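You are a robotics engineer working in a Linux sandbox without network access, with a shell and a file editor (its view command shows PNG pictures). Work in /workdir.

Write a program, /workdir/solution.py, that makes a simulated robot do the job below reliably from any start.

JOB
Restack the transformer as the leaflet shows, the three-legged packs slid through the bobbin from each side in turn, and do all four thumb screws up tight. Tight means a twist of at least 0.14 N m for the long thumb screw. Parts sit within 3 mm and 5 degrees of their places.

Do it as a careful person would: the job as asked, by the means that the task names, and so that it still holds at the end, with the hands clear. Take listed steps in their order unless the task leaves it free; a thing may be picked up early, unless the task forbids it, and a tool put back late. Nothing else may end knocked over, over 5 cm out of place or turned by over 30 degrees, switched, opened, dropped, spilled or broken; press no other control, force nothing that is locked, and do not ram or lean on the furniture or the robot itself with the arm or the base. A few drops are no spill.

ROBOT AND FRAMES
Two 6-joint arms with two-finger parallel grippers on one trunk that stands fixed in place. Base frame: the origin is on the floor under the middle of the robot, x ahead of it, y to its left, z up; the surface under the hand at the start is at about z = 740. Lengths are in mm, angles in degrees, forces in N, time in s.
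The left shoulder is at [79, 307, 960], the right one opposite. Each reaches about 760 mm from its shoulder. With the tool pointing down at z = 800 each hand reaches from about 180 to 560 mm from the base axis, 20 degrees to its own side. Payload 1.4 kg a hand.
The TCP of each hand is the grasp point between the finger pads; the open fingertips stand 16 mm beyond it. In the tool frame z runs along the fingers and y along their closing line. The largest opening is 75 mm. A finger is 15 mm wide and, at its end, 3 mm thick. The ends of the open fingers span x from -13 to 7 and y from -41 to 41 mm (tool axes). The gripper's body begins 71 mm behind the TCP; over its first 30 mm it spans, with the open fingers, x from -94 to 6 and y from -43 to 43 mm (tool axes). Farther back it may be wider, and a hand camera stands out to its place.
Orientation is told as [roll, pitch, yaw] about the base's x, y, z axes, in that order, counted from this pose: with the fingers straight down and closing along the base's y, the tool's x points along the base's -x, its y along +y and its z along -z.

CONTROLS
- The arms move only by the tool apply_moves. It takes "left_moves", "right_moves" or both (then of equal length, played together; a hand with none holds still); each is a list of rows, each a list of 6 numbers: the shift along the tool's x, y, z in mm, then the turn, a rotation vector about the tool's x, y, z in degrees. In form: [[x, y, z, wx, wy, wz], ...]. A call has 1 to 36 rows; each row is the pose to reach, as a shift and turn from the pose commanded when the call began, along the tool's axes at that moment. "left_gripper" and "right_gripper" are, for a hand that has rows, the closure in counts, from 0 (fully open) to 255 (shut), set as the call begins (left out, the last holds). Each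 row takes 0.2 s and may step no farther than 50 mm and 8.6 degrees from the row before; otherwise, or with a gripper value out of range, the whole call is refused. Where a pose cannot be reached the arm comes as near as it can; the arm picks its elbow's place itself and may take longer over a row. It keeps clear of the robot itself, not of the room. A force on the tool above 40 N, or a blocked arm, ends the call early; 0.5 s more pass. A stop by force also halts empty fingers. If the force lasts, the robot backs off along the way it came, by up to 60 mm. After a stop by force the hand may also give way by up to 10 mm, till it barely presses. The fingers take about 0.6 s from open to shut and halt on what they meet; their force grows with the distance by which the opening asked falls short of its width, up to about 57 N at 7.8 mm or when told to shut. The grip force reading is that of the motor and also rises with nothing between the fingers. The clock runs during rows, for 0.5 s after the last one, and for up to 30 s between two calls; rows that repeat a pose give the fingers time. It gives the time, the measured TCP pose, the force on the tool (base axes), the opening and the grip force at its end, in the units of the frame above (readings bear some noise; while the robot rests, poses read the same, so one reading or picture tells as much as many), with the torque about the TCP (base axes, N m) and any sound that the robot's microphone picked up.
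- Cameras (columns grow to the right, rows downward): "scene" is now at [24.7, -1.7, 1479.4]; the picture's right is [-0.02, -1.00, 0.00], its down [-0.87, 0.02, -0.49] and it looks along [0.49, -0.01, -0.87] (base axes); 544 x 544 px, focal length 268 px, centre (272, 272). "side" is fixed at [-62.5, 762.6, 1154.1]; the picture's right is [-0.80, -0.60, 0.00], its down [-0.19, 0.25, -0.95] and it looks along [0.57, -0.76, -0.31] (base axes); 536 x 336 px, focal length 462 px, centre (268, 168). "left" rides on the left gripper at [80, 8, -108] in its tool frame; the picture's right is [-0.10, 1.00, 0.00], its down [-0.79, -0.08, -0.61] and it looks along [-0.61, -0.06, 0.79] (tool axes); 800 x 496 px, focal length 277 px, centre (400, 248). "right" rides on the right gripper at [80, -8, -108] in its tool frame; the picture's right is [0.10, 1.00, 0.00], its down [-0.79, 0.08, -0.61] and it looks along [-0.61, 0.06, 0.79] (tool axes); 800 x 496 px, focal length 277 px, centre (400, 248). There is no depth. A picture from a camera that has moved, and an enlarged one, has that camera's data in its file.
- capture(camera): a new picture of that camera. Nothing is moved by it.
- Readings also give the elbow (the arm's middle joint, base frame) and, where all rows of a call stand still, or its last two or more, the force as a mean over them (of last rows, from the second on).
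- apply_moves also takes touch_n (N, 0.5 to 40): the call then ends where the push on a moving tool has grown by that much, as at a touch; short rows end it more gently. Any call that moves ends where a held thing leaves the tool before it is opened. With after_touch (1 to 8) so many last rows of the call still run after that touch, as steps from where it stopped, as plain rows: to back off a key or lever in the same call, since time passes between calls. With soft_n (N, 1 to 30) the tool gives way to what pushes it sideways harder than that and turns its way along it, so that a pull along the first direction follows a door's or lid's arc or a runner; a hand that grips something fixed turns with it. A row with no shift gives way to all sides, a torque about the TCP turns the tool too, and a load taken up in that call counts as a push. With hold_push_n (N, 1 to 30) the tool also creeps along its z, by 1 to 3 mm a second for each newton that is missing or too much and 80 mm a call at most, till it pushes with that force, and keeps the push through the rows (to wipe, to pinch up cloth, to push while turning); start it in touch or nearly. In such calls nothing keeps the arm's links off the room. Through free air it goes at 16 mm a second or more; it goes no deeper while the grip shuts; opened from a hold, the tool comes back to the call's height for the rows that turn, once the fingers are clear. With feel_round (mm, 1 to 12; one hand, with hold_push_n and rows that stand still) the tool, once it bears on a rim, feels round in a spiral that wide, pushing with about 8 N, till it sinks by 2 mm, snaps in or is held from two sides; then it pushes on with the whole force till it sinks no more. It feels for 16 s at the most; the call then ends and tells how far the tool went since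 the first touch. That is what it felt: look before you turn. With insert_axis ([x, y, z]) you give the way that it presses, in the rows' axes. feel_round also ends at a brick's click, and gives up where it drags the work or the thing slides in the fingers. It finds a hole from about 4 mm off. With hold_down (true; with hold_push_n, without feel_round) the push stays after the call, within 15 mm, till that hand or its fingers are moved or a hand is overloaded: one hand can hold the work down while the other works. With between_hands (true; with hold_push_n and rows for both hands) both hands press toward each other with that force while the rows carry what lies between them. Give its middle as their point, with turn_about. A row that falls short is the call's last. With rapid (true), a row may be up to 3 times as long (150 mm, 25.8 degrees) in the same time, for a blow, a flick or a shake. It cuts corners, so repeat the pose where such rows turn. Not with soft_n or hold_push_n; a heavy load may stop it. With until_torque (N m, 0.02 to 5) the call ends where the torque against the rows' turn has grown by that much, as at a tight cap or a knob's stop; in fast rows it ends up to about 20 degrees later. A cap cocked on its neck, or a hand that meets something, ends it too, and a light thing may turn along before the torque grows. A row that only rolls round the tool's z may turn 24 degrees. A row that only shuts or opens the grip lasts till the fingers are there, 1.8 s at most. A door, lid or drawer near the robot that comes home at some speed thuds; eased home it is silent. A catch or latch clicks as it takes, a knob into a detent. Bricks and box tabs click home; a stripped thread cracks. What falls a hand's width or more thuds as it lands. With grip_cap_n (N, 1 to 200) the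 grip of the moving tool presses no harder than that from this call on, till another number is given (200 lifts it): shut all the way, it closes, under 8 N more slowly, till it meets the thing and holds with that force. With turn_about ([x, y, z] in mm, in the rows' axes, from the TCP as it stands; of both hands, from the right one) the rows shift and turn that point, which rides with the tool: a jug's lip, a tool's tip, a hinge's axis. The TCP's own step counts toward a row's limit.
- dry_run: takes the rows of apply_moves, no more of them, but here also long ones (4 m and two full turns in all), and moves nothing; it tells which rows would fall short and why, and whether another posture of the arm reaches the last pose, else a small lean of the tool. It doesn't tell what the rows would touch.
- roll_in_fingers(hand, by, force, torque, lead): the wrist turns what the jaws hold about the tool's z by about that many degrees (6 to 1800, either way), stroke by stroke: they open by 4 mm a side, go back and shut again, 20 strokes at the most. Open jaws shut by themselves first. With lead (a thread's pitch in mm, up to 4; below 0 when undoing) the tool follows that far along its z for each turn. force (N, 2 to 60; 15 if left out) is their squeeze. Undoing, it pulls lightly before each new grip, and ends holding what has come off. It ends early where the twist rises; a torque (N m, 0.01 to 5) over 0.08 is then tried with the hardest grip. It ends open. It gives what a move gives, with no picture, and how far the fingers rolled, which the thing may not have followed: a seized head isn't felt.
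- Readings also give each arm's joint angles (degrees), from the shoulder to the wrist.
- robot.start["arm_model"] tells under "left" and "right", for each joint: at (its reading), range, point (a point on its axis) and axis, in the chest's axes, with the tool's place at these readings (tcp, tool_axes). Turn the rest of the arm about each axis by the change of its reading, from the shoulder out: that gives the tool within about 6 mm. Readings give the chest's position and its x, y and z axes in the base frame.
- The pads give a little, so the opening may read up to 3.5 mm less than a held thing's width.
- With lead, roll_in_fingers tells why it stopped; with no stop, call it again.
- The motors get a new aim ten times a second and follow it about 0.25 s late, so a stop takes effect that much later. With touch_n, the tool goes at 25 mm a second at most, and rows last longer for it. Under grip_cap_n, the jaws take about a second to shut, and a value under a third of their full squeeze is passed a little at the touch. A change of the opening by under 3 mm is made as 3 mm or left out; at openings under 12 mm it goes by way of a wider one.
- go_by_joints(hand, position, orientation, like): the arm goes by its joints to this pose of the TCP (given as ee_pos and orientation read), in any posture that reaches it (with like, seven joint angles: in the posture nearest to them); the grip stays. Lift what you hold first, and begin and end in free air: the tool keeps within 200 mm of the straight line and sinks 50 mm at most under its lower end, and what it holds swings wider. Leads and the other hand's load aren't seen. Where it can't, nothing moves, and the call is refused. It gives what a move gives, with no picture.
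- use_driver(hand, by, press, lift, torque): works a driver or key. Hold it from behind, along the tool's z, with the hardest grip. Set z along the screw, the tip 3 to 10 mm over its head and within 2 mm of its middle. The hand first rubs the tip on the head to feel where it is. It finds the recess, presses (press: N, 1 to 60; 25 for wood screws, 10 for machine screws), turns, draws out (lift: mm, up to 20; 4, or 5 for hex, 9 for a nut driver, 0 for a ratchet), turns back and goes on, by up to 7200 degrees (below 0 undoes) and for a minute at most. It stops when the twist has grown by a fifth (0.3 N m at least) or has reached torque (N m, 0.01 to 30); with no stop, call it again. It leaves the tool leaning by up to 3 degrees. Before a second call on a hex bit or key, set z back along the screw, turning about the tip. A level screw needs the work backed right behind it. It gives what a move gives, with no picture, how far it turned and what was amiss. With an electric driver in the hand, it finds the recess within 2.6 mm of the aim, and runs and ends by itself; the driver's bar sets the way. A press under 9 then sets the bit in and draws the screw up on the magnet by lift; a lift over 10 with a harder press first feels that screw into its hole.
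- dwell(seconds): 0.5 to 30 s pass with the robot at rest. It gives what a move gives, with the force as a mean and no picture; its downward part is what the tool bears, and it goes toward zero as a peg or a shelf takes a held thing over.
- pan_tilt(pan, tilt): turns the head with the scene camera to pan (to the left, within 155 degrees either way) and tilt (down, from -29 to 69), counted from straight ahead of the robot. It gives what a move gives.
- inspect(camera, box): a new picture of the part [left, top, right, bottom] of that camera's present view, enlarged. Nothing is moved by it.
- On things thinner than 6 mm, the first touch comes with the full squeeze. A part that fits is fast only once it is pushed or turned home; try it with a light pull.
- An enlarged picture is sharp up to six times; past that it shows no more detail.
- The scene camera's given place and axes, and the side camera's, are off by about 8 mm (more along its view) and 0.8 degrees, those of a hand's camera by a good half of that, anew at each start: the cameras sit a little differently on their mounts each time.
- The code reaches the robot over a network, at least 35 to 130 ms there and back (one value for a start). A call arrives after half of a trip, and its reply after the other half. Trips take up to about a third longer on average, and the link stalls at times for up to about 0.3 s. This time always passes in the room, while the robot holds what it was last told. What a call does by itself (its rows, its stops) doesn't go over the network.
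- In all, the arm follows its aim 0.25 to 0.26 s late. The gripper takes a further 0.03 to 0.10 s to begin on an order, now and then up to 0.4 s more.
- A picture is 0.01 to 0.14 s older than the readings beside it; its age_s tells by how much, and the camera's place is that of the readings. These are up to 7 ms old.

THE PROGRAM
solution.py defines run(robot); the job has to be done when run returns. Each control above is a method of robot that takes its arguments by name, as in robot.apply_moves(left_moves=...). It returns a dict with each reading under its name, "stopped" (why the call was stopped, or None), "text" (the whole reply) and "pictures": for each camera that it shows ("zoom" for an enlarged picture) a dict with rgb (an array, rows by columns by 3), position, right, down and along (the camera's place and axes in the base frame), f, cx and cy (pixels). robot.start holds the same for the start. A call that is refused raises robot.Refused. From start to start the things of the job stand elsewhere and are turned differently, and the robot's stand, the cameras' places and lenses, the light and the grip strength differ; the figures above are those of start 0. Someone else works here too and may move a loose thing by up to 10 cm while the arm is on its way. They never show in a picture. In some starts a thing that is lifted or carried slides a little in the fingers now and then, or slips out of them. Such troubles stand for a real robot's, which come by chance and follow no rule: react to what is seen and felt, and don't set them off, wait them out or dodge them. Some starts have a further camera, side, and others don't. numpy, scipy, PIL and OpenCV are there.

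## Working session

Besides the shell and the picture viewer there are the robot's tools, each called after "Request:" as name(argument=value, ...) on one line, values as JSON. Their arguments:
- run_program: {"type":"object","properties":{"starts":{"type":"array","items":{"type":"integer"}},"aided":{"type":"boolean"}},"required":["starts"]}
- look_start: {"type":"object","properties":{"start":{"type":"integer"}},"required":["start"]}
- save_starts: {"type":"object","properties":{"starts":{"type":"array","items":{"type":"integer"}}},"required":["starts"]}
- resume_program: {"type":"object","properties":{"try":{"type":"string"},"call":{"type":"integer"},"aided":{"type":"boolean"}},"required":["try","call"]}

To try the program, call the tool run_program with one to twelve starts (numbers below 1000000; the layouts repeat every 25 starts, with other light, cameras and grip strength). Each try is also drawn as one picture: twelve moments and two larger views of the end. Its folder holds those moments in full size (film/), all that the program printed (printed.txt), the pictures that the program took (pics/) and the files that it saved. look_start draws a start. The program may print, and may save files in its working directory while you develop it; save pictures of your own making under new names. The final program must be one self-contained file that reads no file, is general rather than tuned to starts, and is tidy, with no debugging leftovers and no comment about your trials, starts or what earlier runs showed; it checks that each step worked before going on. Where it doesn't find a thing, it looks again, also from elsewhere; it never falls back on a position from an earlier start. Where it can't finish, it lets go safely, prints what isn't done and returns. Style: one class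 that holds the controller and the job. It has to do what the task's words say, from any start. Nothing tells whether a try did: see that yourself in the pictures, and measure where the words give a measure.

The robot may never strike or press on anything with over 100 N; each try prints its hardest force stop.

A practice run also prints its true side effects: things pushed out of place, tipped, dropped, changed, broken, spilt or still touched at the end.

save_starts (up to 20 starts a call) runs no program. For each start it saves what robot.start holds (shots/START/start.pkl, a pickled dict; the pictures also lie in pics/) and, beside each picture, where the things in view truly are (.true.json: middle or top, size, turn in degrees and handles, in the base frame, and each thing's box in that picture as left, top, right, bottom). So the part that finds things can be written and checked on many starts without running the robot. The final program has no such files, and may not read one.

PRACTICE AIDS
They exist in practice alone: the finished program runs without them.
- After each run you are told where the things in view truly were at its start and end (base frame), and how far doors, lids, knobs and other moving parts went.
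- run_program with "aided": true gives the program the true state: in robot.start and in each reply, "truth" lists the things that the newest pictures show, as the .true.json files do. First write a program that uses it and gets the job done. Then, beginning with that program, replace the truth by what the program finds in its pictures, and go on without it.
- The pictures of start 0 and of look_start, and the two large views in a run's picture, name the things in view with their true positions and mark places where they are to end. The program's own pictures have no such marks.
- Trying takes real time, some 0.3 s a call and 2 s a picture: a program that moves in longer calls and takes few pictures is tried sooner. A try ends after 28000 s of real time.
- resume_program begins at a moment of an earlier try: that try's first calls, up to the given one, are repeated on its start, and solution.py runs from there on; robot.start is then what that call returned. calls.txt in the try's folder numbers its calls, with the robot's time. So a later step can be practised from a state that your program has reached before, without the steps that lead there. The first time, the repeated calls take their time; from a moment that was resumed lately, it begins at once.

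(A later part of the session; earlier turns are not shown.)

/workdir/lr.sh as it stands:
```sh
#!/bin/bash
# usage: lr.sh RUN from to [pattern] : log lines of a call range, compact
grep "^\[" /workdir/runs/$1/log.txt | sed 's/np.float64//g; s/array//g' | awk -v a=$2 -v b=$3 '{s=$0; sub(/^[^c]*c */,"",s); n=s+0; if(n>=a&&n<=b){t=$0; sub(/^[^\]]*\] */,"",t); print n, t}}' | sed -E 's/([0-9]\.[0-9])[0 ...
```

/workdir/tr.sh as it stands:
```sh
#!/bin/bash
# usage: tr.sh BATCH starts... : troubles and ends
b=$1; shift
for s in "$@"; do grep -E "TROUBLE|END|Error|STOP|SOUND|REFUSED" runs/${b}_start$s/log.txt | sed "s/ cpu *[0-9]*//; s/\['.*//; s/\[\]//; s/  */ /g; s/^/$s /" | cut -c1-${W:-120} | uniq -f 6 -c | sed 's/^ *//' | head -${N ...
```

Request:
run_program(starts=[212,213,214,215,216,217,218,219,220,221,222,223])

```text
start 212: the program ran to its end; ended at 1858 s after 1052 calls; force stops 0; side effects: none; picture: runs/047_start212/film.png
truly, at the start (base frame, mm): wound bobbin middle [282.0, 132.0, 779.0], turned -5.0 degrees; straight core pack middle [315.0, 285.0, 763.0], turned -90.0 degrees; three-legged core pack middle [315.0, -135.0, 763.0], turned -90.0 degrees; straight core pack middle [315.0, -225.0, 763.0], turned -90.0 degrees; three-legged core pack middle [315.0, 195.0, 763.0], turned 90.0 degrees; straight core pack middle [420.0, 285.0, 763.0], turned -90.0 degrees; three-legged core pack middle [420.0, -135.0, 763.0], turned -90.0 degrees; straight core pack middle [420.0, -225.0, 763.0], turned -90.0 degrees; three-legged core pack middle [420.0, 195.0, 763.0], turned 90.0 degrees; clamp bracket middle [540.0, -345.0, 759.0], turned -72.0 degrees; clamp bracket middle [368.0, 322.0, 759.0], turned -89.0 degrees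; long thumb screw middle [327.0, -194.0, 758.0], turned -150.0 degrees; long thumb screw middle [480.0, -278.0, 758.0], turned 58.0 degrees; long thumb screw middle [549.0, -288.0, 755.0], turned 16.0 degrees; long thumb screw middle [590.0, 2.0, 746.0], turned -24.0 degrees; transformer parts board middle [400.0, 30.0, 766.0], turned -90.0 degrees
truly, at the end (base frame, mm): wound bobbin middle [410.0, 30.0, 791.0], turned 90.0 degrees; straight core pack middle [410.0, 8.0, 786.0], turned 89.0 degrees; three-legged core pack middle [410.0, 25.0, 794.0], turned -90.0 degrees; straight core pack middle [410.0, 52.0, 794.0], turned -91.0 degrees; three-legged core pack middle [410.0, 36.0, 802.0], turned 90.0 degrees; straight core pack middle [410.0, 52.0, 778.0], turned -90.0 degrees; three-legged core pack middle [410.0, 25.0, 778.0], turned -90.0 degrees; straight core pack middle [410.0, 8.0, 802.0], turned -90.0 degrees; three-legged core pack middle [410.0, 36.0, 786.0], turned 90.0 degrees; clamp bracket middle [410.0, 6.0, 813.0], turned -90.0 degrees; clamp bracket middle [411.0, 55.0, 813.0], turned 90.0 degrees; long thumb screw middle [438.0, 52.0, 801.0], turned -167.0 degrees; long thumb screw middle [437.0, 8.0, 801.0], turned 146.0 degrees; long thumb screw middle [383.0, 52.0, 801.0], turned 23.0 degrees; long thumb screw middle [382.0, 8.0, 801.0], turned 93.0 degrees; khaki work shorts middle [378.0, -694.0, 775.0], its own corners (two of the hem, then the upper outer ends) [[365.0, -742.0, 741.0], [486.0, -734.0, 741.0], [495.0, -626.0, 744.0], [347.0, -602.0, 743.0]], the middle of its top edge [451.0, -673.0, 741.0], 17% lying open

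start 213: the program ran to its end; ended at 2137 s after 1129 calls; force stops 0; side effects: none; picture: runs/047_start213/film.png
truly, at the start (base frame, mm): wound bobbin middle [407.0, 172.0, 779.0], turned -5.0 degrees; straight core pack middle [415.0, 335.0, 763.0], turned -90.0 degrees; three-legged core pack middle [415.0, -85.0, 763.0], turned -90.0 degrees; straight core pack middle [415.0, -175.0, 763.0], turned -90.0 degrees; three-legged core pack middle [415.0, 245.0, 763.0], turned 90.0 degrees; straight core pack middle [520.0, 335.0, 763.0], turned -90.0 degrees; three-legged core pack middle [520.0, -85.0, 763.0], turned -90.0 degrees; straight core pack middle [520.0, -175.0, 763.0], turned -90.0 degrees; three-legged core pack middle [520.0, 245.0, 763.0], turned 90.0 degrees; clamp bracket middle [590.0, -334.0, 747.0], turned 95.0 degrees; clamp bracket middle [443.0, 393.0, 759.0], turned -2.0 degrees; long thumb screw middle [579.0, -142.0, 758.0], turned -5.0 degrees; long thumb screw middle [443.0, -136.0, 758.0], turned -117.0 degrees; long thumb screw middle [667.0, -44.0, 758.0], turned 19.0 degrees; transformer foot middle [510.0, 80.0, 763.0], turned -90.0 degrees; transformer parts board middle [500.0, 80.0, 766.0], turned -90.0 degrees
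truly, at the end (base frame, mm): wound bobbin middle [510.0, 80.0, 791.0], turned 90.0 degrees; straight core pack middle [510.0, 102.0, 778.0], turned 90.0 degrees; three-legged core pack middle [510.0, 74.0, 794.0], turned -91.0 degrees; straight core pack middle [510.0, 102.0, 794.0], turned -91.0 degrees; three-legged core pack middle [510.0, 74.0, 778.0], turned -91.0 degrees; straight core pack middle [510.0, 58.0, 786.0], turned 89.0 degrees; three-legged core pack middle [510.0, 85.0, 802.0], turned 89.0 degrees; straight core pack middle [510.0, 58.0, 802.0], turned -91.0 degrees; three-legged core pack middle [510.0, 85.0, 786.0], turned 89.0 degrees; clamp bracket middle [510.0, 55.0, 813.0], turned -90.0 degrees; clamp bracket middle [510.0, 104.0, 813.0], turned 89.0 degrees; long thumb screw middle [538.0, 102.0, 801.0], turned 36.0 degrees; long thumb screw middle [483.0, 102.0, 801.0], turned 70.0 degrees; long thumb screw middle [537.0, 58.0, 801.0], turned -175.0 degrees; long thumb screw middle [482.0, 58.0, 801.0], turned 40.0 degrees; khaki work shorts middle [478.0, -644.0, 775.0], its own corners (two of the hem, then the upper outer ends) [[465.0, -692.0, 741.0], [586.0, -684.0, 741.0], [595.0, -576.0, 744.0], [447.0, -552.0, 743.0]], the middle of its top edge [551.0, -623.0, 741.0], 17% lying open

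start 214: the program ran to its end; ended at 1779 s after 932 calls; force stops 0; side effects: none; picture: runs/047_start214/film.png
truly, at the start (base frame, mm): wound bobbin middle [515.0, 250.0, 779.0], turned -90.0 degrees; straight core pack middle [315.0, 335.0, 763.0], turned -90.0 degrees; three-legged core pack middle [315.0, -85.0, 763.0], turned -90.0 degrees; straight core pack middle [315.0, -175.0, 763.0], turned -90.0 degrees; three-legged core pack middle [315.0, 246.0, 763.0], turned 90.0 degrees; straight core pack middle [420.0, 335.0, 763.0], turned -90.0 degrees; three-legged core pack middle [420.0, -85.0, 763.0], turned -90.0 degrees; straight core pack middle [420.0, -175.0, 763.0], turned -90.0 degrees; three-legged core pack middle [420.0, 246.0, 763.0], turned 90.0 degrees; clamp bracket middle [471.0, -274.0, 759.0], turned -75.0 degrees; clamp bracket middle [506.0, 386.0, 759.0], turned 79.0 degrees; long thumb screw middle [475.0, -187.0, 758.0], turned 67.0 degrees; long thumb screw middle [335.0, -202.0, 758.0], turned -136.0 degrees; long thumb screw middle [259.0, -231.0, 757.0], turned -162.0 degrees; long thumb screw middle [249.0, -144.0, 756.0], turned -168.0 degrees; transformer foot middle [410.0, 80.0, 763.0], turned -90.0 degrees
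truly, at the end (base frame, mm): wound bobbin middle [410.0, 80.0, 791.0], turned -90.0 degrees; straight core pack middle [410.0, 102.0, 794.0], turned 90.0 degrees; three-legged core pack middle [410.0, 75.0, 794.0], turned -90.0 degrees; straight core pack middle [409.0, 58.0, 802.0], turned -90.0 degrees; three-legged core pack middle [410.0, 86.0, 802.0], turned 89.0 degrees; straight core pack middle [410.0, 102.0, 778.0], turned 89.0 degrees; three-legged core pack middle [410.0, 75.0, 778.0], turned -91.0 degrees; straight core pack middle [410.0, 58.0, 786.0], turned -90.0 degrees; three-legged core pack middle [410.0, 86.0, 786.0], turned 90.0 degrees; clamp bracket middle [409.0, 56.0, 813.0], turned -90.0 degrees; clamp bracket middle [410.0, 105.0, 813.0], turned 89.0 degrees; long thumb screw middle [382.0, 58.0, 801.0], turned 170.0 degrees; long thumb screw middle [437.0, 58.0, 801.0], turned -169.0 degrees; long thumb screw middle [383.0, 102.0, 801.0], turned -159.0 degrees; long thumb screw middle [438.0, 102.0, 801.0], turned 156.0 degrees; khaki work shorts middle [379.0, -644.0, 775.0], its own corners (two of the hem, then the upper outer ends) [[365.0, -692.0, 741.0], [486.0, -684.0, 741.0], [496.0, -576.0, 744.0], [347.0, -552.0, 743.0]], the middle of its top edge [451.0, -622.0, 741.0], 17% lying open

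start 215: the program ran to its end; ended at 1875 s after 961 calls; force stops 0; side effects: none; picture: runs/047_start215/film.png
truly, at the start (base frame, mm): wound bobbin middle [208.0, -47.0, 779.0], turned 125.0 degrees; straight core pack middle [265.0, 235.0, 763.0], turned -90.0 degrees; three-legged core pack middle [265.0, -185.0, 763.0], turned -90.0 degrees; straight core pack middle [265.0, -275.0, 763.0], turned -90.0 degrees; three-legged core pack middle [265.0, 145.0, 763.0], turned 90.0 degrees; straight core pack middle [370.0, 235.0, 763.0], turned -90.0 degrees; three-legged core pack middle [370.0, -185.0, 763.0], turned -90.0 degrees; straight core pack middle [370.0, -275.0, 763.0], turned -90.0 degrees; three-legged core pack middle [370.0, 145.0, 763.0], turned 90.0 degrees; clamp bracket middle [467.0, -377.0, 759.0], turned -15.0 degrees; clamp bracket middle [388.0, 364.0, 759.0], turned -107.0 degrees; long thumb screw middle [232.0, -241.0, 758.0], turned -101.0 degrees; long thumb screw middle [209.0, -313.0, 757.0], turned -174.0 degrees; long thumb screw middle [197.0, -267.0, 754.0], turned -164.0 degrees; long thumb screw middle [541.0, -245.0, 746.0], turned 152.0 degrees; transformer foot middle [360.0, -20.0, 763.0], turned -90.0 degrees
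truly, at the end (base frame, mm): wound bobbin middle [360.0, -19.0, 791.0], turned 90.0 degrees; straight core pack middle [360.0, 2.0, 794.0], turned 89.0 degrees; three-legged core pack middle [360.0, -25.0, 794.0], turned -91.0 degrees; straight core pack middle [360.0, -42.0, 802.0], turned 89.0 degrees; three-legged core pack middle [360.0, -14.0, 802.0], turned 89.0 degrees; straight core pack middle [360.0, 2.0, 778.0], turned -90.0 degrees; three-legged core pack middle [360.0, -25.0, 778.0], turned -90.0 degrees; straight core pack middle [360.0, -42.0, 786.0], turned 90.0 degrees; three-legged core pack middle [360.0, -14.0, 786.0], turned 89.0 degrees; clamp bracket middle [360.0, 5.0, 813.0], turned 89.0 degrees; clamp bracket middle [360.0, -44.0, 813.0], turned -91.0 degrees; long thumb screw middle [332.0, 2.0, 801.0], turned -64.0 degrees; long thumb screw middle [387.0, -42.0, 801.0], turned 174.0 degrees; long thumb screw middle [332.0, -42.0, 801.0], turned -10.0 degrees; long thumb screw middle [387.0, 2.0, 801.0], turned -112.0 degrees; towel middle [373.0, 700.0, 760.0], its own corners [[303.0, 742.0, 741.0], [261.0, 648.0, 756.0], [518.0, 659.0, 741.0], [469.0, 788.0, 741.0]], 28% lying open

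start 216: the program ran to its end; ended at 1112 s after 715 calls; force stops 0; side effects: tf i2 is still touched; picture: runs/047_start216/film.png
truly, at the start (base frame, mm): wound bobbin middle [407.0, 2.0, 779.0], turned 170.0 degrees; straight core pack middle [415.0, 235.0, 763.0], turned -90.0 degrees; three-legged core pack middle [415.0, -185.0, 763.0], turned -90.0 degrees; straight core pack middle [415.0, -275.0, 763.0], turned -90.0 degrees; three-legged core pack middle [415.0, 146.0, 763.0], turned 90.0 degrees; straight core pack middle [520.0, 235.0, 763.0], turned -90.0 degrees; three-legged core pack middle [520.0, -185.0, 763.0], turned -90.0 degrees; straight core pack middle [520.0, -275.0, 763.0], turned -90.0 degrees; three-legged core pack middle [520.0, 146.0, 763.0], turned 90.0 degrees; clamp bracket middle [610.0, -403.0, 759.0], turned 163.0 degrees; clamp bracket middle [431.0, 382.0, 754.0], turned 66.0 degrees; long thumb screw middle [586.0, -308.0, 758.0], turned 139.0 degrees; long thumb screw middle [377.0, -330.0, 758.0], turned -144.0 degrees; long thumb screw middle [652.0, 1.0, 755.0], turned -29.0 degrees; transformer parts board middle [500.0, -20.0, 766.0], turned -90.0 degrees; transformer foot middle [510.0, -20.0, 763.0], turned -90.0 degrees
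truly, at the end (base frame, mm): wound bobbin middle [511.0, -26.0, 791.0], turned -90.0 degrees; straight core pack middle [508.0, 16.0, 778.0], turned -130.0 degrees; three-legged core pack middle [416.0, -188.0, 763.0], turned -90.0 degrees; straight core pack middle [416.0, -278.0, 763.0], turned -90.0 degrees; three-legged core pack middle [416.0, 143.0, 763.0], turned 90.0 degrees; straight core pack middle [516.0, -4.0, 786.0], turned -90.0 degrees; three-legged core pack middle [521.0, -188.0, 763.0], turned -90.0 degrees; straight core pack middle [521.0, -278.0, 763.0], turned -90.0 degrees; three-legged core pack middle [521.0, 143.0, 763.0], turned 90.0 degrees; clamp bracket middle [611.0, -406.0, 759.0], turned 163.0 degrees; clamp bracket middle [437.0, 396.0, 747.0], turned -105.0 degrees; long thumb screw middle [586.0, -311.0, 758.0], turned 139.0 degrees; long thumb screw middle [377.0, -333.0, 758.0], turned -144.0 degrees; long thumb screw middle [653.0, -3.0, 755.0], turned -69.0 degrees; transformer foot middle [511.0, -25.0, 763.0], turned -90.0 degrees; transformer parts board middle [501.0, -23.0, 766.0], turned -90.0 degrees
opening), **options)
    ~~~~~~~~~^^^^^^^^^^^^^^^^^^^^^^^^^^^^^^^^^^^^^^^^^^^^^^^^^^^^^^^^^^^^^^^^^^^^^^^^^^^^^^^^^^^^^^^^^^
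  File "solution.py", line 1039, in send
    self.reply = self.robot.apply_moves(**{hand + "_moves": rows}, **options)
                 ~~~~~~~~~~~~~~~~~~~~~~^^^^^^^^^^^^^^^^^^^^^^^^^^^^^^^^^^^^^^
  File "solution.py", line 2549, in call
    raise Enough()
<run_path>.Enough

start 217: the program ran to its end; ended at 1900 s after 1044 calls; force stops 0; side effects: none; picture: runs/047_start217/film.png
truly, at the start (base frame, mm): wound bobbin middle [515.0, 155.0, 779.0], turned 139.0 degrees; straight core pack middle [315.0, 285.0, 763.0], turned -90.0 degrees; three-legged core pack middle [315.0, -135.0, 763.0], turned -90.0 degrees; straight core pack middle [315.0, -225.0, 763.0], turned -90.0 degrees; three-legged core pack middle [315.0, 196.0, 763.0], turned 90.0 degrees; straight core pack middle [420.0, 285.0, 763.0], turned -90.0 degrees; three-legged core pack middle [420.0, -135.0, 763.0], turned -90.0 degrees; straight core pack middle [420.0, -225.0, 763.0], turned -90.0 degrees; three-legged core pack middle [420.0, 196.0, 763.0], turned 90.0 degrees; clamp bracket middle [303.0, -297.0, 759.0], turned -123.0 degrees; clamp bracket middle [397.0, 447.0, 747.0], turned -108.0 degrees; long thumb screw middle [519.0, -26.0, 758.0], turned -68.0 degrees; long thumb screw middle [342.0, -195.0, 758.0], turned -5.0 degrees; long thumb screw middle [458.0, -299.0, 758.0], turned -93.0 degrees; long thumb screw middle [569.0, -306.0, 753.0], turned -46.0 degrees; transformer parts board middle [400.0, 30.0, 766.0], turned -90.0 degrees
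truly, at the end (base frame, mm): wound bobbin middle [410.0, 30.0, 791.0], turned 90.0 degrees; straight core pack middle [410.0, 52.0, 794.0], turned -91.0 degrees; three-legged core pack middle [410.0, 25.0, 794.0], turned -91.0 degrees; straight core pack middle [410.0, 8.0, 802.0], turned -90.0 degrees; three-legged core pack middle [410.0, 36.0, 802.0], turned 90.0 degrees; straight core pack middle [410.0, 52.0, 778.0], turned -91.0 degrees; three-legged core pack middle [410.0, 25.0, 778.0], turned -90.0 degrees; straight core pack middle [410.0, 8.0, 786.0], turned -90.0 degrees; three-legged core pack middle [410.0, 36.0, 786.0], turned 90.0 degrees; clamp bracket middle [410.0, 55.0, 813.0], turned 89.0 degrees; clamp bracket middle [410.0, 6.0, 813.0], turned -90.0 degrees; long thumb screw middle [383.0, 52.0, 801.0], turned 13.0 degrees; long thumb screw middle [437.0, 8.0, 801.0], turned 162.0 degrees; long thumb screw middle [438.0, 52.0, 801.0], turned -5.0 degrees; long thumb screw middle [382.0, 8.0, 801.0], turned -159.0 degrees; khaki work shorts middle [379.0, -694.0, 775.0], its own corners (two of the hem, then the upper outer ends) [[365.0, -742.0, 741.0], [486.0, -734.0, 741.0], [496.0, -626.0, 744.0], [347.0, -602.0, 743.0]], the middle of its top edge [451.0, -672.0, 741.0], 17% lying open

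start 218: the program ran to its end; ended at 2065 s after 1044 calls; force stops 0; side effects: none; picture: runs/047_start218/film.png
truly, at the start (base frame, mm): wound bobbin middle [565.0, 300.0, 779.0], turned -90.0 degrees; straight core pack middle [365.0, 385.0, 763.0], turned -90.0 degrees; three-legged core pack middle [365.0, -35.0, 763.0], turned -90.0 degrees; straight core pack middle [365.0, -125.0, 763.0], turned -90.0 degrees; three-legged core pack middle [365.0, 295.0, 763.0], turned 90.0 degrees; straight core pack middle [470.0, 385.0, 763.0], turned -90.0 degrees; three-legged core pack middle [470.0, -35.0, 763.0], turned -90.0 degrees; straight core pack middle [470.0, -125.0, 763.0], turned -90.0 degrees; three-legged core pack middle [470.0, 295.0, 763.0], turned 90.0 degrees; clamp bracket middle [474.0, -207.0, 759.0], turned 7.0 degrees; clamp bracket middle [357.0, 472.0, 759.0], turned -68.0 degrees; long thumb screw middle [606.0, 16.0, 754.0], turned 95.0 degrees; long thumb screw middle [619.0, 64.0, 746.0], turned -6.0 degrees; long thumb screw middle [519.0, -169.0, 758.0], turned -51.0 degrees; long thumb screw middle [421.0, -170.0, 758.0], turned 73.0 degrees; transformer foot middle [460.0, 130.0, 763.0], turned -90.0 degrees
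truly, at the end (base frame, mm): wound bobbin middle [460.0, 130.0, 791.0], turned -90.0 degrees; straight core pack middle [460.0, 108.0, 786.0], turned -90.0 degrees; three-legged core pack middle [460.0, 136.0, 802.0], turned 90.0 degrees; straight core pack middle [460.0, 152.0, 794.0], turned -90.0 degrees; three-legged core pack middle [460.0, 136.0, 786.0], turned 90.0 degrees; straight core pack middle [460.0, 152.0, 778.0], turned 90.0 degrees; three-legged core pack middle [460.0, 124.0, 794.0], turned -90.0 degrees; straight core pack middle [461.0, 108.0, 802.0], turned -90.0 degrees; three-legged core pack middle [460.0, 124.0, 778.0], turned -90.0 degrees; clamp bracket middle [460.0, 154.0, 813.0], turned 90.0 degrees; clamp bracket middle [461.0, 106.0, 813.0], turned -90.0 degrees; long thumb screw middle [433.0, 152.0, 801.0], turned 178.0 degrees; long thumb screw middle [432.0, 108.0, 801.0], turned 160.0 degrees; long thumb screw middle [488.0, 152.0, 801.0], turned 178.0 degrees; long thumb screw middle [487.0, 108.0, 801.0], turned 173.0 degrees; khaki work shorts middle [428.0, -594.0, 775.0], its own corners (two of the hem, then the upper outer ends) [[415.0, -642.0, 741.0], [536.0, -634.0, 741.0], [545.0, -526.0, 744.0], [397.0, -502.0, 743.0]], the middle of its top edge [501.0, -573.0, 741.0], 17% lying open

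start 219: the program ran to its end; ended at 1891 s after 994 calls; force stops 0; side effects: none; picture: runs/047_start219/film.png
truly, at the start (base frame, mm): wound bobbin middle [410.0, 3.0, 779.0], turned -159.0 degrees; straight core pack middle [415.0, 185.0, 763.0], turned -90.0 degrees; three-legged core pack middle [415.0, -235.0, 763.0], turned -90.0 degrees; straight core pack middle [415.0, -325.0, 763.0], turned -90.0 degrees; three-legged core pack middle [415.0, 95.0, 763.0], turned 90.0 degrees; straight core pack middle [520.0, 185.0, 763.0], turned -90.0 degrees; three-legged core pack middle [520.0, -235.0, 763.0], turned -90.0 degrees; straight core pack middle [520.0, -325.0, 763.0], turned -90.0 degrees; three-legged core pack middle [520.0, 95.0, 763.0], turned 90.0 degrees; clamp bracket middle [525.0, -438.0, 759.0], turned 175.0 degrees; clamp bracket middle [502.0, 312.0, 759.0], turned -146.0 degrees; long thumb screw middle [626.0, -63.0, 758.0], turned 13.0 degrees; long thumb screw middle [651.0, -37.0, 755.0], turned -116.0 degrees; long thumb screw middle [560.0, -299.0, 758.0], turned -98.0 degrees; long thumb screw middle [456.0, -361.0, 758.0], turned -76.0 degrees; transformer parts board middle [500.0, -70.0, 766.0], turned -90.0 degrees
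truly, at the end (base frame, mm): wound bobbin middle [510.0, -69.0, 791.0], turned 90.0 degrees; straight core pack middle [510.0, -48.0, 778.0], turned -90.0 degrees; three-legged core pack middle [510.0, -75.0, 778.0], turned -90.0 degrees; straight core pack middle [510.0, -92.0, 786.0], turned 90.0 degrees; three-legged core pack middle [510.0, -64.0, 786.0], turned 90.0 degrees; straight core pack middle [510.0, -48.0, 794.0], turned -90.0 degrees; three-legged core pack middle [510.0, -75.0, 794.0], turned -90.0 degrees; straight core pack middle [510.0, -92.0, 802.0], turned 89.0 degrees; three-legged core pack middle [511.0, -64.0, 802.0], turned 90.0 degrees; clamp bracket middle [510.0, -45.0, 813.0], turned 90.0 degrees; clamp bracket middle [510.0, -94.0, 813.0], turned -91.0 degrees; long thumb screw middle [483.0, -48.0, 801.0], turned 17.0 degrees; long thumb screw middle [483.0, -92.0, 801.0], turned 57.0 degrees; long thumb screw middle [538.0, -92.0, 801.0], turned 167.0 degrees; long thumb screw middle [538.0, -48.0, 801.0], turned 22.0 degrees; towel middle [523.0, 650.0, 760.0], its own corners [[453.0, 692.0, 741.0], [411.0, 598.0, 756.0], [668.0, 609.0, 741.0], [619.0, 738.0, 741.0]], 28% lying open

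start 220: the program ran to its end; ended at 1896 s after 999 calls; force stops 0; side effects: none; picture: runs/047_start220/film.png
truly, at the start (base frame, mm): wound bobbin middle [563.0, 73.0, 779.0], turned -127.0 degrees; straight core pack middle [365.0, 185.0, 763.0], turned -90.0 degrees; three-legged core pack middle [365.0, -235.0, 763.0], turned -90.0 degrees; straight core pack middle [365.0, -325.0, 763.0], turned -90.0 degrees; three-legged core pack middle [365.0, 95.0, 763.0], turned 90.0 degrees; straight core pack middle [470.0, 185.0, 763.0], turned -90.0 degrees; three-legged core pack middle [470.0, -235.0, 763.0], turned -90.0 degrees; straight core pack middle [470.0, -325.0, 763.0], turned -90.0 degrees; three-legged core pack middle [470.0, 95.0, 763.0], turned 90.0 degrees; clamp bracket middle [487.0, -404.0, 759.0], turned 56.0 degrees; clamp bracket middle [592.0, 228.0, 759.0], turned -70.0 degrees; long thumb screw middle [546.0, -343.0, 758.0], turned 22.0 degrees; long thumb screw middle [391.0, -289.0, 758.0], turned 166.0 degrees; long thumb screw middle [563.0, -50.0, 758.0], turned -69.0 degrees; long thumb screw middle [332.0, -373.0, 758.0], turned 104.0 degrees; transformer parts board middle [450.0, -70.0, 766.0], turned -90.0 degrees
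truly, at the end (base frame, mm): wound bobbin middle [460.0, -70.0, 791.0], turned -90.0 degrees; straight core pack middle [460.0, -48.0, 794.0], turned -90.0 degrees; three-legged core pack middle [460.0, -76.0, 794.0], turned -90.0 degrees; straight core pack middle [460.0, -92.0, 802.0], turned -90.0 degrees; three-legged core pack middle [460.0, -64.0, 802.0], turned 90.0 degrees; straight core pack middle [460.0, -48.0, 778.0], turned -90.0 degrees; three-legged core pack middle [460.0, -76.0, 778.0], turned -90.0 degrees; straight core pack middle [460.0, -92.0, 786.0], turned 90.0 degrees; three-legged core pack middle [460.0, -64.0, 786.0], turned 90.0 degrees; clamp bracket middle [460.0, -46.0, 813.0], turned 89.0 degrees; clamp bracket middle [460.0, -94.0, 813.0], turned -90.0 degrees; long thumb screw middle [432.0, -92.0, 801.0], turned -23.0 degrees; long thumb screw middle [487.0, -92.0, 801.0], turned 132.0 degrees; long thumb screw middle [432.0, -48.0, 801.0], turned 51.0 degrees; long thumb screw middle [487.0, -48.0, 801.0], turned 153.0 degrees; towel middle [473.0, 650.0, 760.0], its own corners [[403.0, 692.0, 741.0], [361.0, 598.0, 756.0], [618.0, 609.0, 741.0], [569.0, 738.0, 741.0]], 28% lying open

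start 221: the program ran to its end; ended at 2128 s after 1150 calls; force stops 0; side effects: none; picture: runs/047_start221/film.png
truly, at the start (base frame, mm): wound bobbin middle [614.0, 93.0, 779.0], turned -3.0 degrees; straight core pack middle [415.0, 235.0, 763.0], turned -90.0 degrees; three-legged core pack middle [415.0, -185.0, 763.0], turned -90.0 degrees; straight core pack middle [415.0, -275.0, 763.0], turned -90.0 degrees; three-legged core pack middle [415.0, 145.0, 763.0], turned 90.0 degrees; straight core pack middle [520.0, 235.0, 763.0], turned -90.0 degrees; three-legged core pack middle [520.0, -185.0, 763.0], turned -90.0 degrees; straight core pack middle [520.0, -275.0, 763.0], turned -90.0 degrees; three-legged core pack middle [520.0, 145.0, 763.0], turned 90.0 degrees; clamp bracket middle [401.0, -361.0, 759.0], turned -18.0 degrees; clamp bracket middle [609.0, 279.0, 759.0], turned -9.0 degrees; long thumb screw middle [589.0, -222.0, 758.0], turned 33.0 degrees; long thumb screw middle [473.0, -319.0, 758.0], turned -152.0 degrees; long thumb screw middle [656.0, -292.0, 754.0], turned 27.0 degrees; long thumb screw middle [339.0, -248.0, 753.0], turned -179.0 degrees; transformer parts board middle [500.0, -20.0, 766.0], turned -90.0 degrees
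truly, at the end (base frame, mm): wound bobbin middle [511.0, -19.0, 791.0], turned -90.0 degrees; straight core pack middle [510.0, 2.0, 778.0], turned -90.0 degrees; three-legged core pack middle [510.0, -25.0, 778.0], turned -90.0 degrees; straight core pack middle [510.0, -42.0, 786.0], turned -90.0 degrees; three-legged core pack middle [510.0, -14.0, 786.0], turned 90.0 degrees; straight core pack middle [510.0, 2.0, 794.0], turned -90.0 degrees; three-legged core pack middle [510.0, -25.0, 794.0], turned -90.0 degrees; straight core pack middle [510.0, -42.0, 802.0], turned -90.0 degrees; three-legged core pack middle [510.0, -14.0, 802.0], turned 90.0 degrees; clamp bracket middle [510.0, 5.0, 813.0], turned 90.0 degrees; clamp bracket middle [510.0, -44.0, 813.0], turned -90.0 degrees; long thumb screw middle [483.0, 2.0, 801.0], turned 1.0 degrees; long thumb screw middle [538.0, 2.0, 801.0], turned 146.0 degrees; long thumb screw middle [483.0, -42.0, 801.0], turned 139.0 degrees; long thumb screw middle [538.0, -42.0, 801.0], turned -86.0 degrees; khaki work shorts middle [478.0, -744.0, 775.0], its own corners (two of the hem, then the upper outer ends) [[465.0, -792.0, 741.0], [586.0, -784.0, 741.0], [595.0, -676.0, 744.0], [447.0, -652.0, 743.0]], the middle of its top edge [551.0, -723.0, 741.0], 17% lying open

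start 222: the program ran to its end; ended at 1928 s after 994 calls; force stops 1, the hardest at 40 N; side effects: none; picture: runs/047_start222/film.png
truly, at the start (base frame, mm): wound bobbin middle [310.0, 71.0, 779.0], turned -58.0 degrees; straight core pack middle [315.0, 235.0, 763.0], turned -90.0 degrees; three-legged core pack middle [315.0, -185.0, 763.0], turned -90.0 degrees; straight core pack middle [315.0, -275.0, 763.0], turned -90.0 degrees; three-legged core pack middle [315.0, 145.0, 763.0], turned 90.0 degrees; straight core pack middle [420.0, 235.0, 763.0], turned -90.0 degrees; three-legged core pack middle [420.0, -185.0, 763.0], turned -90.0 degrees; straight core pack middle [420.0, -275.0, 763.0], turned -90.0 degrees; three-legged core pack middle [420.0, 145.0, 763.0], turned 90.0 degrees; clamp bracket middle [473.0, -363.0, 759.0], turned -20.0 degrees; clamp bracket middle [435.0, 299.0, 759.0], turned 96.0 degrees; long thumb screw middle [575.0, -207.0, 746.0], turned -9.0 degrees; long thumb screw middle [546.0, -95.0, 757.0], turned 2.0 degrees; long thumb screw middle [216.0, -194.0, 746.0], turned 15.0 degrees; long thumb screw middle [568.0, -309.0, 746.0], turned 30.0 degrees; transformer foot middle [410.0, -20.0, 763.0], turned -90.0 degrees
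truly, at the end (base frame, mm): wound bobbin middle [410.0, -20.0, 791.0], turned -90.0 degrees; straight core pack middle [410.0, 2.0, 794.0], turned -90.0 degrees; three-legged core pack middle [410.0, -26.0, 794.0], turned -90.0 degrees; straight core pack middle [410.0, -42.0, 802.0], turned -91.0 degrees; three-legged core pack middle [410.0, -14.0, 802.0], turned 89.0 degrees; straight core pack middle [410.0, 2.0, 778.0], turned -90.0 degrees; three-legged core pack middle [410.0, -25.0, 778.0], turned -90.0 degrees; straight core pack middle [410.0, -42.0, 786.0], turned -90.0 degrees; three-legged core pack middle [410.0, -15.0, 786.0], turned 90.0 degrees; clamp bracket middle [410.0, -44.0, 813.0], turned -91.0 degrees; clamp bracket middle [410.0, 4.0, 813.0], turned 90.0 degrees; long thumb screw middle [437.0, -42.0, 801.0], turned -44.0 degrees; long thumb screw middle [438.0, 2.0, 801.0], turned -9.0 degrees; long thumb screw middle [382.0, -42.0, 801.0], turned 139.0 degrees; long thumb screw middle [383.0, 2.0, 801.0], turned 1.0 degrees; khaki work shorts middle [378.0, -744.0, 775.0], its own corners (two of the hem, then the upper outer ends) [[365.0, -792.0, 741.0], [486.0, -784.0, 741.0], [495.0, -676.0, 744.0], [347.0, -652.0, 743.0]], the middle of its top edge [451.0, -723.0, 741.0], 17% lying open

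start 223: the program ran to its end; ended at 2191 s after 1202 calls; force stops 0; side effects: none; picture: runs/047_start223/film.png
truly, at the start (base frame, mm): wound bobbin middle [411.0, 51.0, 779.0], turned 172.0 degrees; straight core pack middle [415.0, 285.0, 763.0], turned -90.0 degrees; three-legged core pack middle [415.0, -135.0, 763.0], turned -90.0 degrees; straight core pack middle [415.0, -225.0, 763.0], turned -90.0 degrees; three-legged core pack middle [415.0, 195.0, 763.0], turned 90.0 degrees; straight core pack middle [520.0, 285.0, 763.0], turned -90.0 degrees; three-legged core pack middle [520.0, -135.0, 763.0], turned -90.0 degrees; straight core pack middle [520.0, -225.0, 763.0], turned -90.0 degrees; three-legged core pack middle [520.0, 195.0, 763.0], turned 90.0 degrees; clamp bracket middle [394.0, -312.0, 759.0], turned -28.0 degrees; clamp bracket middle [444.0, 406.0, 759.0], turned -71.0 degrees; long thumb screw middle [625.0, 3.0, 758.0], turned 53.0 degrees; long thumb screw middle [658.0, 148.0, 753.0], turned 127.0 degrees; long thumb screw middle [584.0, -155.0, 758.0], turned 10.0 degrees; transformer parts board middle [500.0, 30.0, 766.0], turned -90.0 degrees; transformer foot middle [510.0, 30.0, 763.0], turned -90.0 degrees
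truly, at the end (base frame, mm): wound bobbin middle [510.0, 31.0, 791.0], turned -91.0 degrees; straight core pack middle [510.0, 53.0, 778.0], turned -91.0 degrees; three-legged core pack middle [510.0, 25.0, 778.0], turned -91.0 degrees; straight core pack middle [509.0, 9.0, 786.0], turned -91.0 degrees; three-legged core pack middle [510.0, 36.0, 786.0], turned 89.0 degrees; straight core pack middle [510.0, 53.0, 794.0], turned -91.0 degrees; three-legged core pack middle [509.0, 25.0, 794.0], turned -91.0 degrees; straight core pack middle [509.0, 9.0, 802.0], turned -91.0 degrees; three-legged core pack middle [510.0, 36.0, 802.0], turned 89.0 degrees; clamp bracket middle [509.0, 6.0, 813.0], turned -91.0 degrees; clamp bracket middle [510.0, 55.0, 813.0], turned 90.0 degrees; long thumb screw middle [537.0, 52.0, 801.0], turned -25.0 degrees; long thumb screw middle [482.0, 53.0, 801.0], turned 75.0 degrees; long thumb screw middle [537.0, 8.0, 801.0], turned 19.0 degrees; long thumb screw middle [482.0, 9.0, 801.0], turned -50.0 degrees; khaki work shorts middle [478.0, -694.0, 775.0], its own corners (two of the hem, then the upper outer ends) [[465.0, -742.0, 741.0], [586.0, -734.0, 741.0], [595.0, -626.0, 744.0], [447.0, -602.0, 743.0]], the middle of its top edge [551.0, -673.0, 741.0], 17% lying open
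```

```bash
cd /workdir; ./tr.sh 047 212 213 214 215 216 217 218 219 220 221 222 223; W=170 ./lr.sh 047_start216 60 260 | head -130
```

```text
1 212 [4722 c1052 t1858] END 27
1 213 [2645 c 671 t1168] TROUBLE no hand can take a thumb screw 
1 213 [5083 c1129 t2137] END 27
1 214 [4462 c 932 t1779] END 27
1 215 [ 601 c 169 t 301] STOP stopped in row 6 (left hand): the held thing left the tool; the commanded pose is now the me
1 215 [ 601 c 169 t 301] TROUBLE the left arm was stopped: stopped in row 6 (left hand): the held thing left the tool; the
1 215 [4278 c 961 t1874] END 27
1 216 [ 382 c 101 t 180] TROUBLE a straight pack doesn't lie in its place 
1 216 [ 631 c 160 t 269] TROUBLE a straight pack doesn't come to its place 
1 216 [ 911 c 229 t 372] TROUBLE a straight pack doesn't come to its place 
5 216 [1221 c 301 t 483] TROUBLE a straight pack doesn't come to its place 
2 216 [2741 c 646 t1006] TROUBLE a straight pack doesn't come to its place 
1 217 [4647 c1044 t1900] END 27
1 218 [5096 c1044 t2064] END 27
1 219 [4487 c 994 t1890] END 27
1 220 [2275 c 562 t 994] SOUND heard: thud
1 220 [2275 c 562 t 994] STOP stopped in row 23 (right hand): the held thing left the tool; the commanded pose is now the 
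1 220 [2275 c 562 t 994] TROUBLE the right arm was stopped: stopped in row 23 (right hand): the held thing left the tool; 
1 220 [4696 c 999 t1895] END 27
1 221 [5163 c1150 t2128] END 27
1 222 [1515 c 447 t 704] STOP stopped in row 27 (right hand): the force on the tool passed its limit at 40 N (the readings
1 222 [1515 c 447 t 704] TROUBLE the right arm was stopped: stopped in row 27 (right hand): the force on the tool passed i
1 222 [4486 c 994 t1928] END 27
1 223 [4271 c 944 t1688] TROUBLE the foot doesn't show in the left hand's picture 
1 223 [5398 c1202 t2191] END 27
61 work left 0.6 359 [0.3 -0.0 0.0 -0.0 -0.0 0.0]
61 grip 0.6 280 [0.1 0.0 -0.0 0. 0.1 -0. ]
61 at [-0.2 -0.4 0.7 0. 0.1 0.1] [0.3 0.4 0.7] []
64 work left 0.6 351 [-0.0 -0.4 -0.0 -0.0 -0.0 0.0]
64 grip 0.6 280 [-0.0 -0.0 -0.0 0.0 0.0 -0.0]
64 at [0.0 0.1 0.2 0.1 0.1 -0.1] [0.0 0.2 0.2] []
67 work left 0.6 343 [-0.3 0.3 -0.2 0.0 -0.0 0.0]
67 grip 0.6 259 [0.1 0.0 -0.0 -0.0 0.0 0. ]
67 at [0.6 -0.4 1.8 0.0 0.0 -0.0] [0.7 0.5 1.8] []
70 work left 0.7 319 [1.1 -1.0 2.0 -0.1 -0.1 -0.0]
70 TRUTH []
70 placed bobbin 0.6 252 [0.4 -0.3 -0.4]
70 CHECKPOINT p2
70 options 0 [2.0, 1.9, 4.0, 3.9]
70 STEP straight pack left 1.9 [-94.9 255.4 -11.1 0. 0. -0.3] [-4. 30. 114. 31. 118. 85.] [-30. 60. 56. 48. 114. 56.]
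73 board 0.6 798 [-1.4 1.7 -2.6 0.2 0. 0.1]
73 refit straight pack 0.9 136 [0.3 0.4 0.5 -0.2 0.0 0.2]
73 refit three-legged pack 0.9 242 [-0.1 0.0 0.0 -0.2 0.1 0. ]
73 refit three-legged pack 0.8 215 [0.3 -0.6 -0.4 -0.2 -0. -0.0]
75 board 0.7 758 [-0.5 -0.6 -0.7 -0.0 0.1 -0.0]
75 refit straight pack 0.9 136 [0.0 0.3 0.3 -0.4 -0.0 0.0]
76 at pick [-0.8 -0.0 -0.4 -0.0 0.3 0. ]
77 gripped 65.1 50.6
79 grip 0.7 122 [-0.1 -0.0 -0.5 -0.0 -0.1 0.1]
81 work left 0.6 262 [-0.3 -1.1 -0.4 -0.2 -0.3 -0.0]
81 grip 0.5 122 [-0.0 -0.0 0.1 0.0 0.0 -0.0]
83 work left 0.6 283 [-0.8 0.4 -0.5 0.0 0.0 0.0]
83 grip 0.5 122 [0. -0.0 0.0 -0. 0. -0.0]
83 at [1.0 -1.0 1.2 -0.1 -0.1 -0.1] [1.0 1.1 1.2] []
88 work left 0.7 258 [-0.2 -0.6 0.2 0.0 0.0 -0.0]
88 grip 0.6 122 [-0.0 -0.0 -0.0 0. 0.0 -0.0]
88 at [2.3 -0.5 0.3 -0.2 -0.2 0.2] [2.3 0.6 0.4] []
90 work left 0.7 262 [-0.0 0.0 -0.0 0.0 -0.0 -0.0]
90 grip 0.6 122 [-0.0 -0.0 0.0 0. 0.0 -0.0]
90 at [0. -0.1 -0.3 -0.0 -0.0 -0.1] [0. 0.1 0.3] []
90 at [0. -0.1 -0.3 -0.0 -0.0 -0.1] [0. 0.1 0.3] []
94 work left 0.6 259 [1.1 -0.5 1.2 -0.1 -0.1 -0.1]
94 TRUTH []
94 placed straight pack 0.6 136 [-2.0 -0.3 -0.1]
98 at pick [-5.3 2.1 -1.5 0.4 1.3 0.2 ]
99 gripped 42.5 51.1
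101 TROUBLE a straight pack doesn't lie in its place [] 
112 foot 0.6 322 [0.1 -0.0 0.0 -0. -0.0 -0.0]
112 refit three-legged pack 0.9 298 [0.2 0.1 0.0 0.0 -0.0 -0.2]
112 refit three-legged pack 0.7 298 [-0.0 -0.0 0.4 0.0 -0.2 -0.0]
112 refit three-legged pack 0.7 298 [0.0 0.0 -0.3 0.0 -0.7 0.4]
112 refit three-legged pack 0.7 298 [-0.5 -0.2 0.6 -0.0 -0.5 0.0]
112 refit straight pack 0.7 144 [0.3 0.3 -0.6 -0.1 0.1 -0.3]
112 refit straight pack 0.3 109 [-2.8 0.7 -0.1 0.6 0.4 0.5]
112 refit straight pack 0.7 144 [1.0 0.3 -0.7 0.1 0.1 -1.2]
112 refit straight pack 0.6 144 [0.1 -0.1 -0.3 -0.0 0.1 0.1]
112 refit bracket 0.6 165 [-0.1 -0.0 0.0 -0.1 0.0 -0.1]
112 refit bracket 0.6 157 [0.2 -0.0 -0.1 -0.9 -0.6 -0.8]
112 refit thumb screw 0.7 147 [0.1 -0.1 -0.3 -0.9 -0.2 -0.3]
112 refit thumb screw 0.6 128 [-0.0 -1.3 0.0 0.8 -0.2 3.1 ]
112 refit thumb screw 0.7 137 [-1.3 -2.0 -0.3 -0.2 -0.4 2.5]
112 found straight pack 0.7 [-5.8 44.5 0.9 0.1 5.1 136.9] 0 2.0 1
112 found straight pack 0.6 [209.6 -33.8 -23.2 0. 0. 82.5] 0 -1 1
112 found straight pack 0.5 [195.9 -137.5 -23.2 0. 0. 82.7] 0 -1 0
112 found straight pack 0.5 [200.6 -101.3 -23.1 0. 0. 82.5 ] 0 -1 0
112 found straight pack 0.5 [239.5 193.3 -23.1 0. 0. 83.1] 0 -1 0
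112 found thumb screw 0.5 [10.9 22.6 -1. 33.3 78.2 -37.6] 0 4.1 1
112 options 0 [2.0, 4.0, 3.9]
112 STEP straight pack left 2.0 [10.5 255.5 -11.1 0. 0. -0.0] [-3. 50. 78. 48. 118. 86.] [-30. 60. 55. 48. 114. 57.]
115 board 0.6 689 [-0.6 2.8 -2.0 0.5 -0. 0.0]
115 refit straight pack 0.9 136 [-0.3 -0.3 -0.3 -0.3 -0.0 -0.0]
115 refit three-legged pack 0.8 183 [-0.4 -0.3 -0.1 -0.3 -0.0 0.1]
115 refit three-legged pack 0.9 242 [0.0 -0.6 -0.3 -0.5 -0.0 0.1]
117 board 0.7 670 [-1.2 -1.0 -0.8 -0.0 0.0 -0.1]
117 refit straight pack 0.9 136 [-0.0 -0.3 -0.2 -0.5 -0.0 0.0]
118 at pick [-0.3 -0.3 -0.2 -0.0 -0.0 0.0]
119 gripped 65.1 50.7
121 grip 0.7 122 [-0.2 -0.0 0.1 -0.1 -0.2 -0.0]
123 work left 0.6 292 [-0.9 0.0 -1.2 -0.0 -0.2 0.0]
123 grip 0.5 122 [-0.0 -0.0 0.1 0.0 0. -0.0]
125 work left 0.6 265 [-1.0 -1.8 0.0 -0.0 -0.1 -0.1]
125 grip 0.5 122 [-0.0 -0.0 -0.0 -0.0 -0. 0.0]
125 at [0.6 2.0 0.6 0.0 0.1 0.0] [0.6 2.0 0.6] []
130 work left 0.5 295 [-2.1 -0.8 -3.3 0.2 0.1 -0.2]
130 grip 0.6 117 [-0.1 -0.0 0.1 -0.0 0.0 0. ]
130 at [3.7 -1.9 7.0 -1.1 -0.8 0.0] [3.7 1.9 7.4] []
135 work left 0.5 295 [-0.7 0.2 -0.8 0.1 0.0 -0.0]
135 grip 0.5 112 [-0.1 -0.0 0.1 0.0 0.0 -0.0]
135 at [3.8 -2.2 6.8 -0.5 -0.7 0.0] [3.8 2.3 7.1] []
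140 work left 0.6 309 [0.5 0.3 0.1 -0.0 0.0 0.0]
140 grip 0.5 112 [-0.1 -0.0 0.2 -0.0 0.0 -0. ]
140 at [3.8 -2.5 6.6 -0.2 -0.9 -0.0] [3.8 2.5 7.1 ] []
140 at [3.8 -2.5 6.6 -0.2 -0.9 -0.0] [3.8 2.5 7.1 ] []
145 work left 0.6 308 [0.1 0.5 -0.1 0.0 0.0 0.0]
145 grip 0.5 112 [-0.1 0. 0.2 -0.0 0.0 0.0]
145 at [3.9 -2.7 6.4 -0.6 -1.2 -0.0] [3.9 2.7 7.0] []
150 work left 0.6 309 [0.4 0.2 -0.3 0.0 -0.0 0.0]
150 grip 0.5 113 [-0.0 0.0 0.1 -0. 0.0 -0.0]
150 at [4.0 -2.8 6.4 -0.5 -0.8 -0.0] [4.0 2.8 6.8] []
155 work left 0.6 309 [-0.2 0.0 0.2 0.0 0.0 0.0]
155 grip 0.5 113 [-0.0 -0.0 0.0 -0. 0.0 0. ]
155 at [4.1 -2.9 6.3 -0.8 -1.1 0.0] [4.1 2.9 6.9] []
160 work left 0.6 310 [0.4 0.4 0.2 -0.0 -0. -0.0]
160 grip 0.5 113 [-0.0 0.0 0.0 0. 0.0 -0. ]
160 at [4.1 -2.9 6.3 -0.5 -1.0 0.0] [4.1 3.0 6.8] []
160 TROUBLE a straight pack doesn't come to its place [] 
164 grip 0.7 122 [0.6 0.1 -1.0 -0.0 0.1 0.0]
167 grip 0.4 122 [0.0 0. 0.2 -0.0 0. 0.0]
180 foot 0.6 380 [0.3 -0.3 0.0 -0. -0. -0.0]
180 refit three-legged pack 0.8 298 [0.0 -0.1 0.0 0.1 -0.0 -0.0]
180 refit three-legged pack 0.8 298 [0.1 -0.2 0.4 0.0 -0.2 -0.0]
180 refit three-legged pack 0.7 298 [-0.0 -0.1 0.1 0.0 -0.4 -0.1 ]
180 refit three-legged pack 0.7 298 [-0.1 -0.1 0.1 0.0 -0.2 -0.1]
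180 refit straight pack 0.8 144 [-1.2 -0.6 0.4 -0.0 -0.0 -0.4]
180 refit straight pack 0.6 144 [0.3 -0.3 -0.5 0.0 0.1 0.0]
180 refit straight pack 0.6 144 [0.1 -0.2 -0.1 -0.0 0.0 0.0]
180 refit bracket 0.6 165 [-0.0 -0.0 0.1 0.1 -0.0 0.1]
180 refit bracket 0.6 156 [0.4 -0.3 -0.3 -3.4 0.1 -0.7]
180 refit thumb screw 0.7 147 [0.3 -0.4 -0.5 -0.8 -0.1 -0.3]
180 refit thumb screw 0.6 136 [-0.1 -0.4 0.2 -0.7 0.2 -0.5]
180 refit thumb screw 0.7 137 [0.5 -0.2 -0.3 -0.2 -0.4 -0.0]
180 refit straight pack 0.5 136 [-0.3 0.0 0.2 -0.0 -0.1 -0.0]
180 options 0 [3.6, 4.0, 3.9]
180 STEP straight pack left 3.6 [-128.2 -44.8 -18.1 0. 0. 29.5] [-48. 44. 94. 15. 97. 11.] [-30. 60. 55. 48. 114. 57.]
183 board 0.7 578 [-1.1 -2.3 0.1 -0.1 -0.1 0.0]
183 refit straight pack 0.8 136 [-0.1 0.0 0.0 -0.4 -0.2 0.1]
183 refit three-legged pack 0.7 208 [-0.0 0.3 0.0 -0.1 0.0 -0.0]
185 board 0.6 816 [-0.1 0.1 -0.2 0.0 -0.0 0.0]
185 refit straight pack 0.8 136 [0.0 -0.1 -0.0 -0.1 -0.0 -0.0]
187 at pick [-0.2 -0.1 -0.2 0.0 -0.0 -0.0]
188 gripped 65.1 50.9
190 grip 0.7 122 [-0.4 0. -0.5 0.1 -0.3 0.0]
192 work left 0.6 313 [-1.3 -0.9 -0.5 -0.1 -0.2 -0.0]
192 grip 0.5 122 [-0.1 -0.0 0.2 0. 0.0 -0.0]
194 work left 0.6 276 [0.2 -0.1 -0.3 0.0 -0.0 0.1 ]
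```

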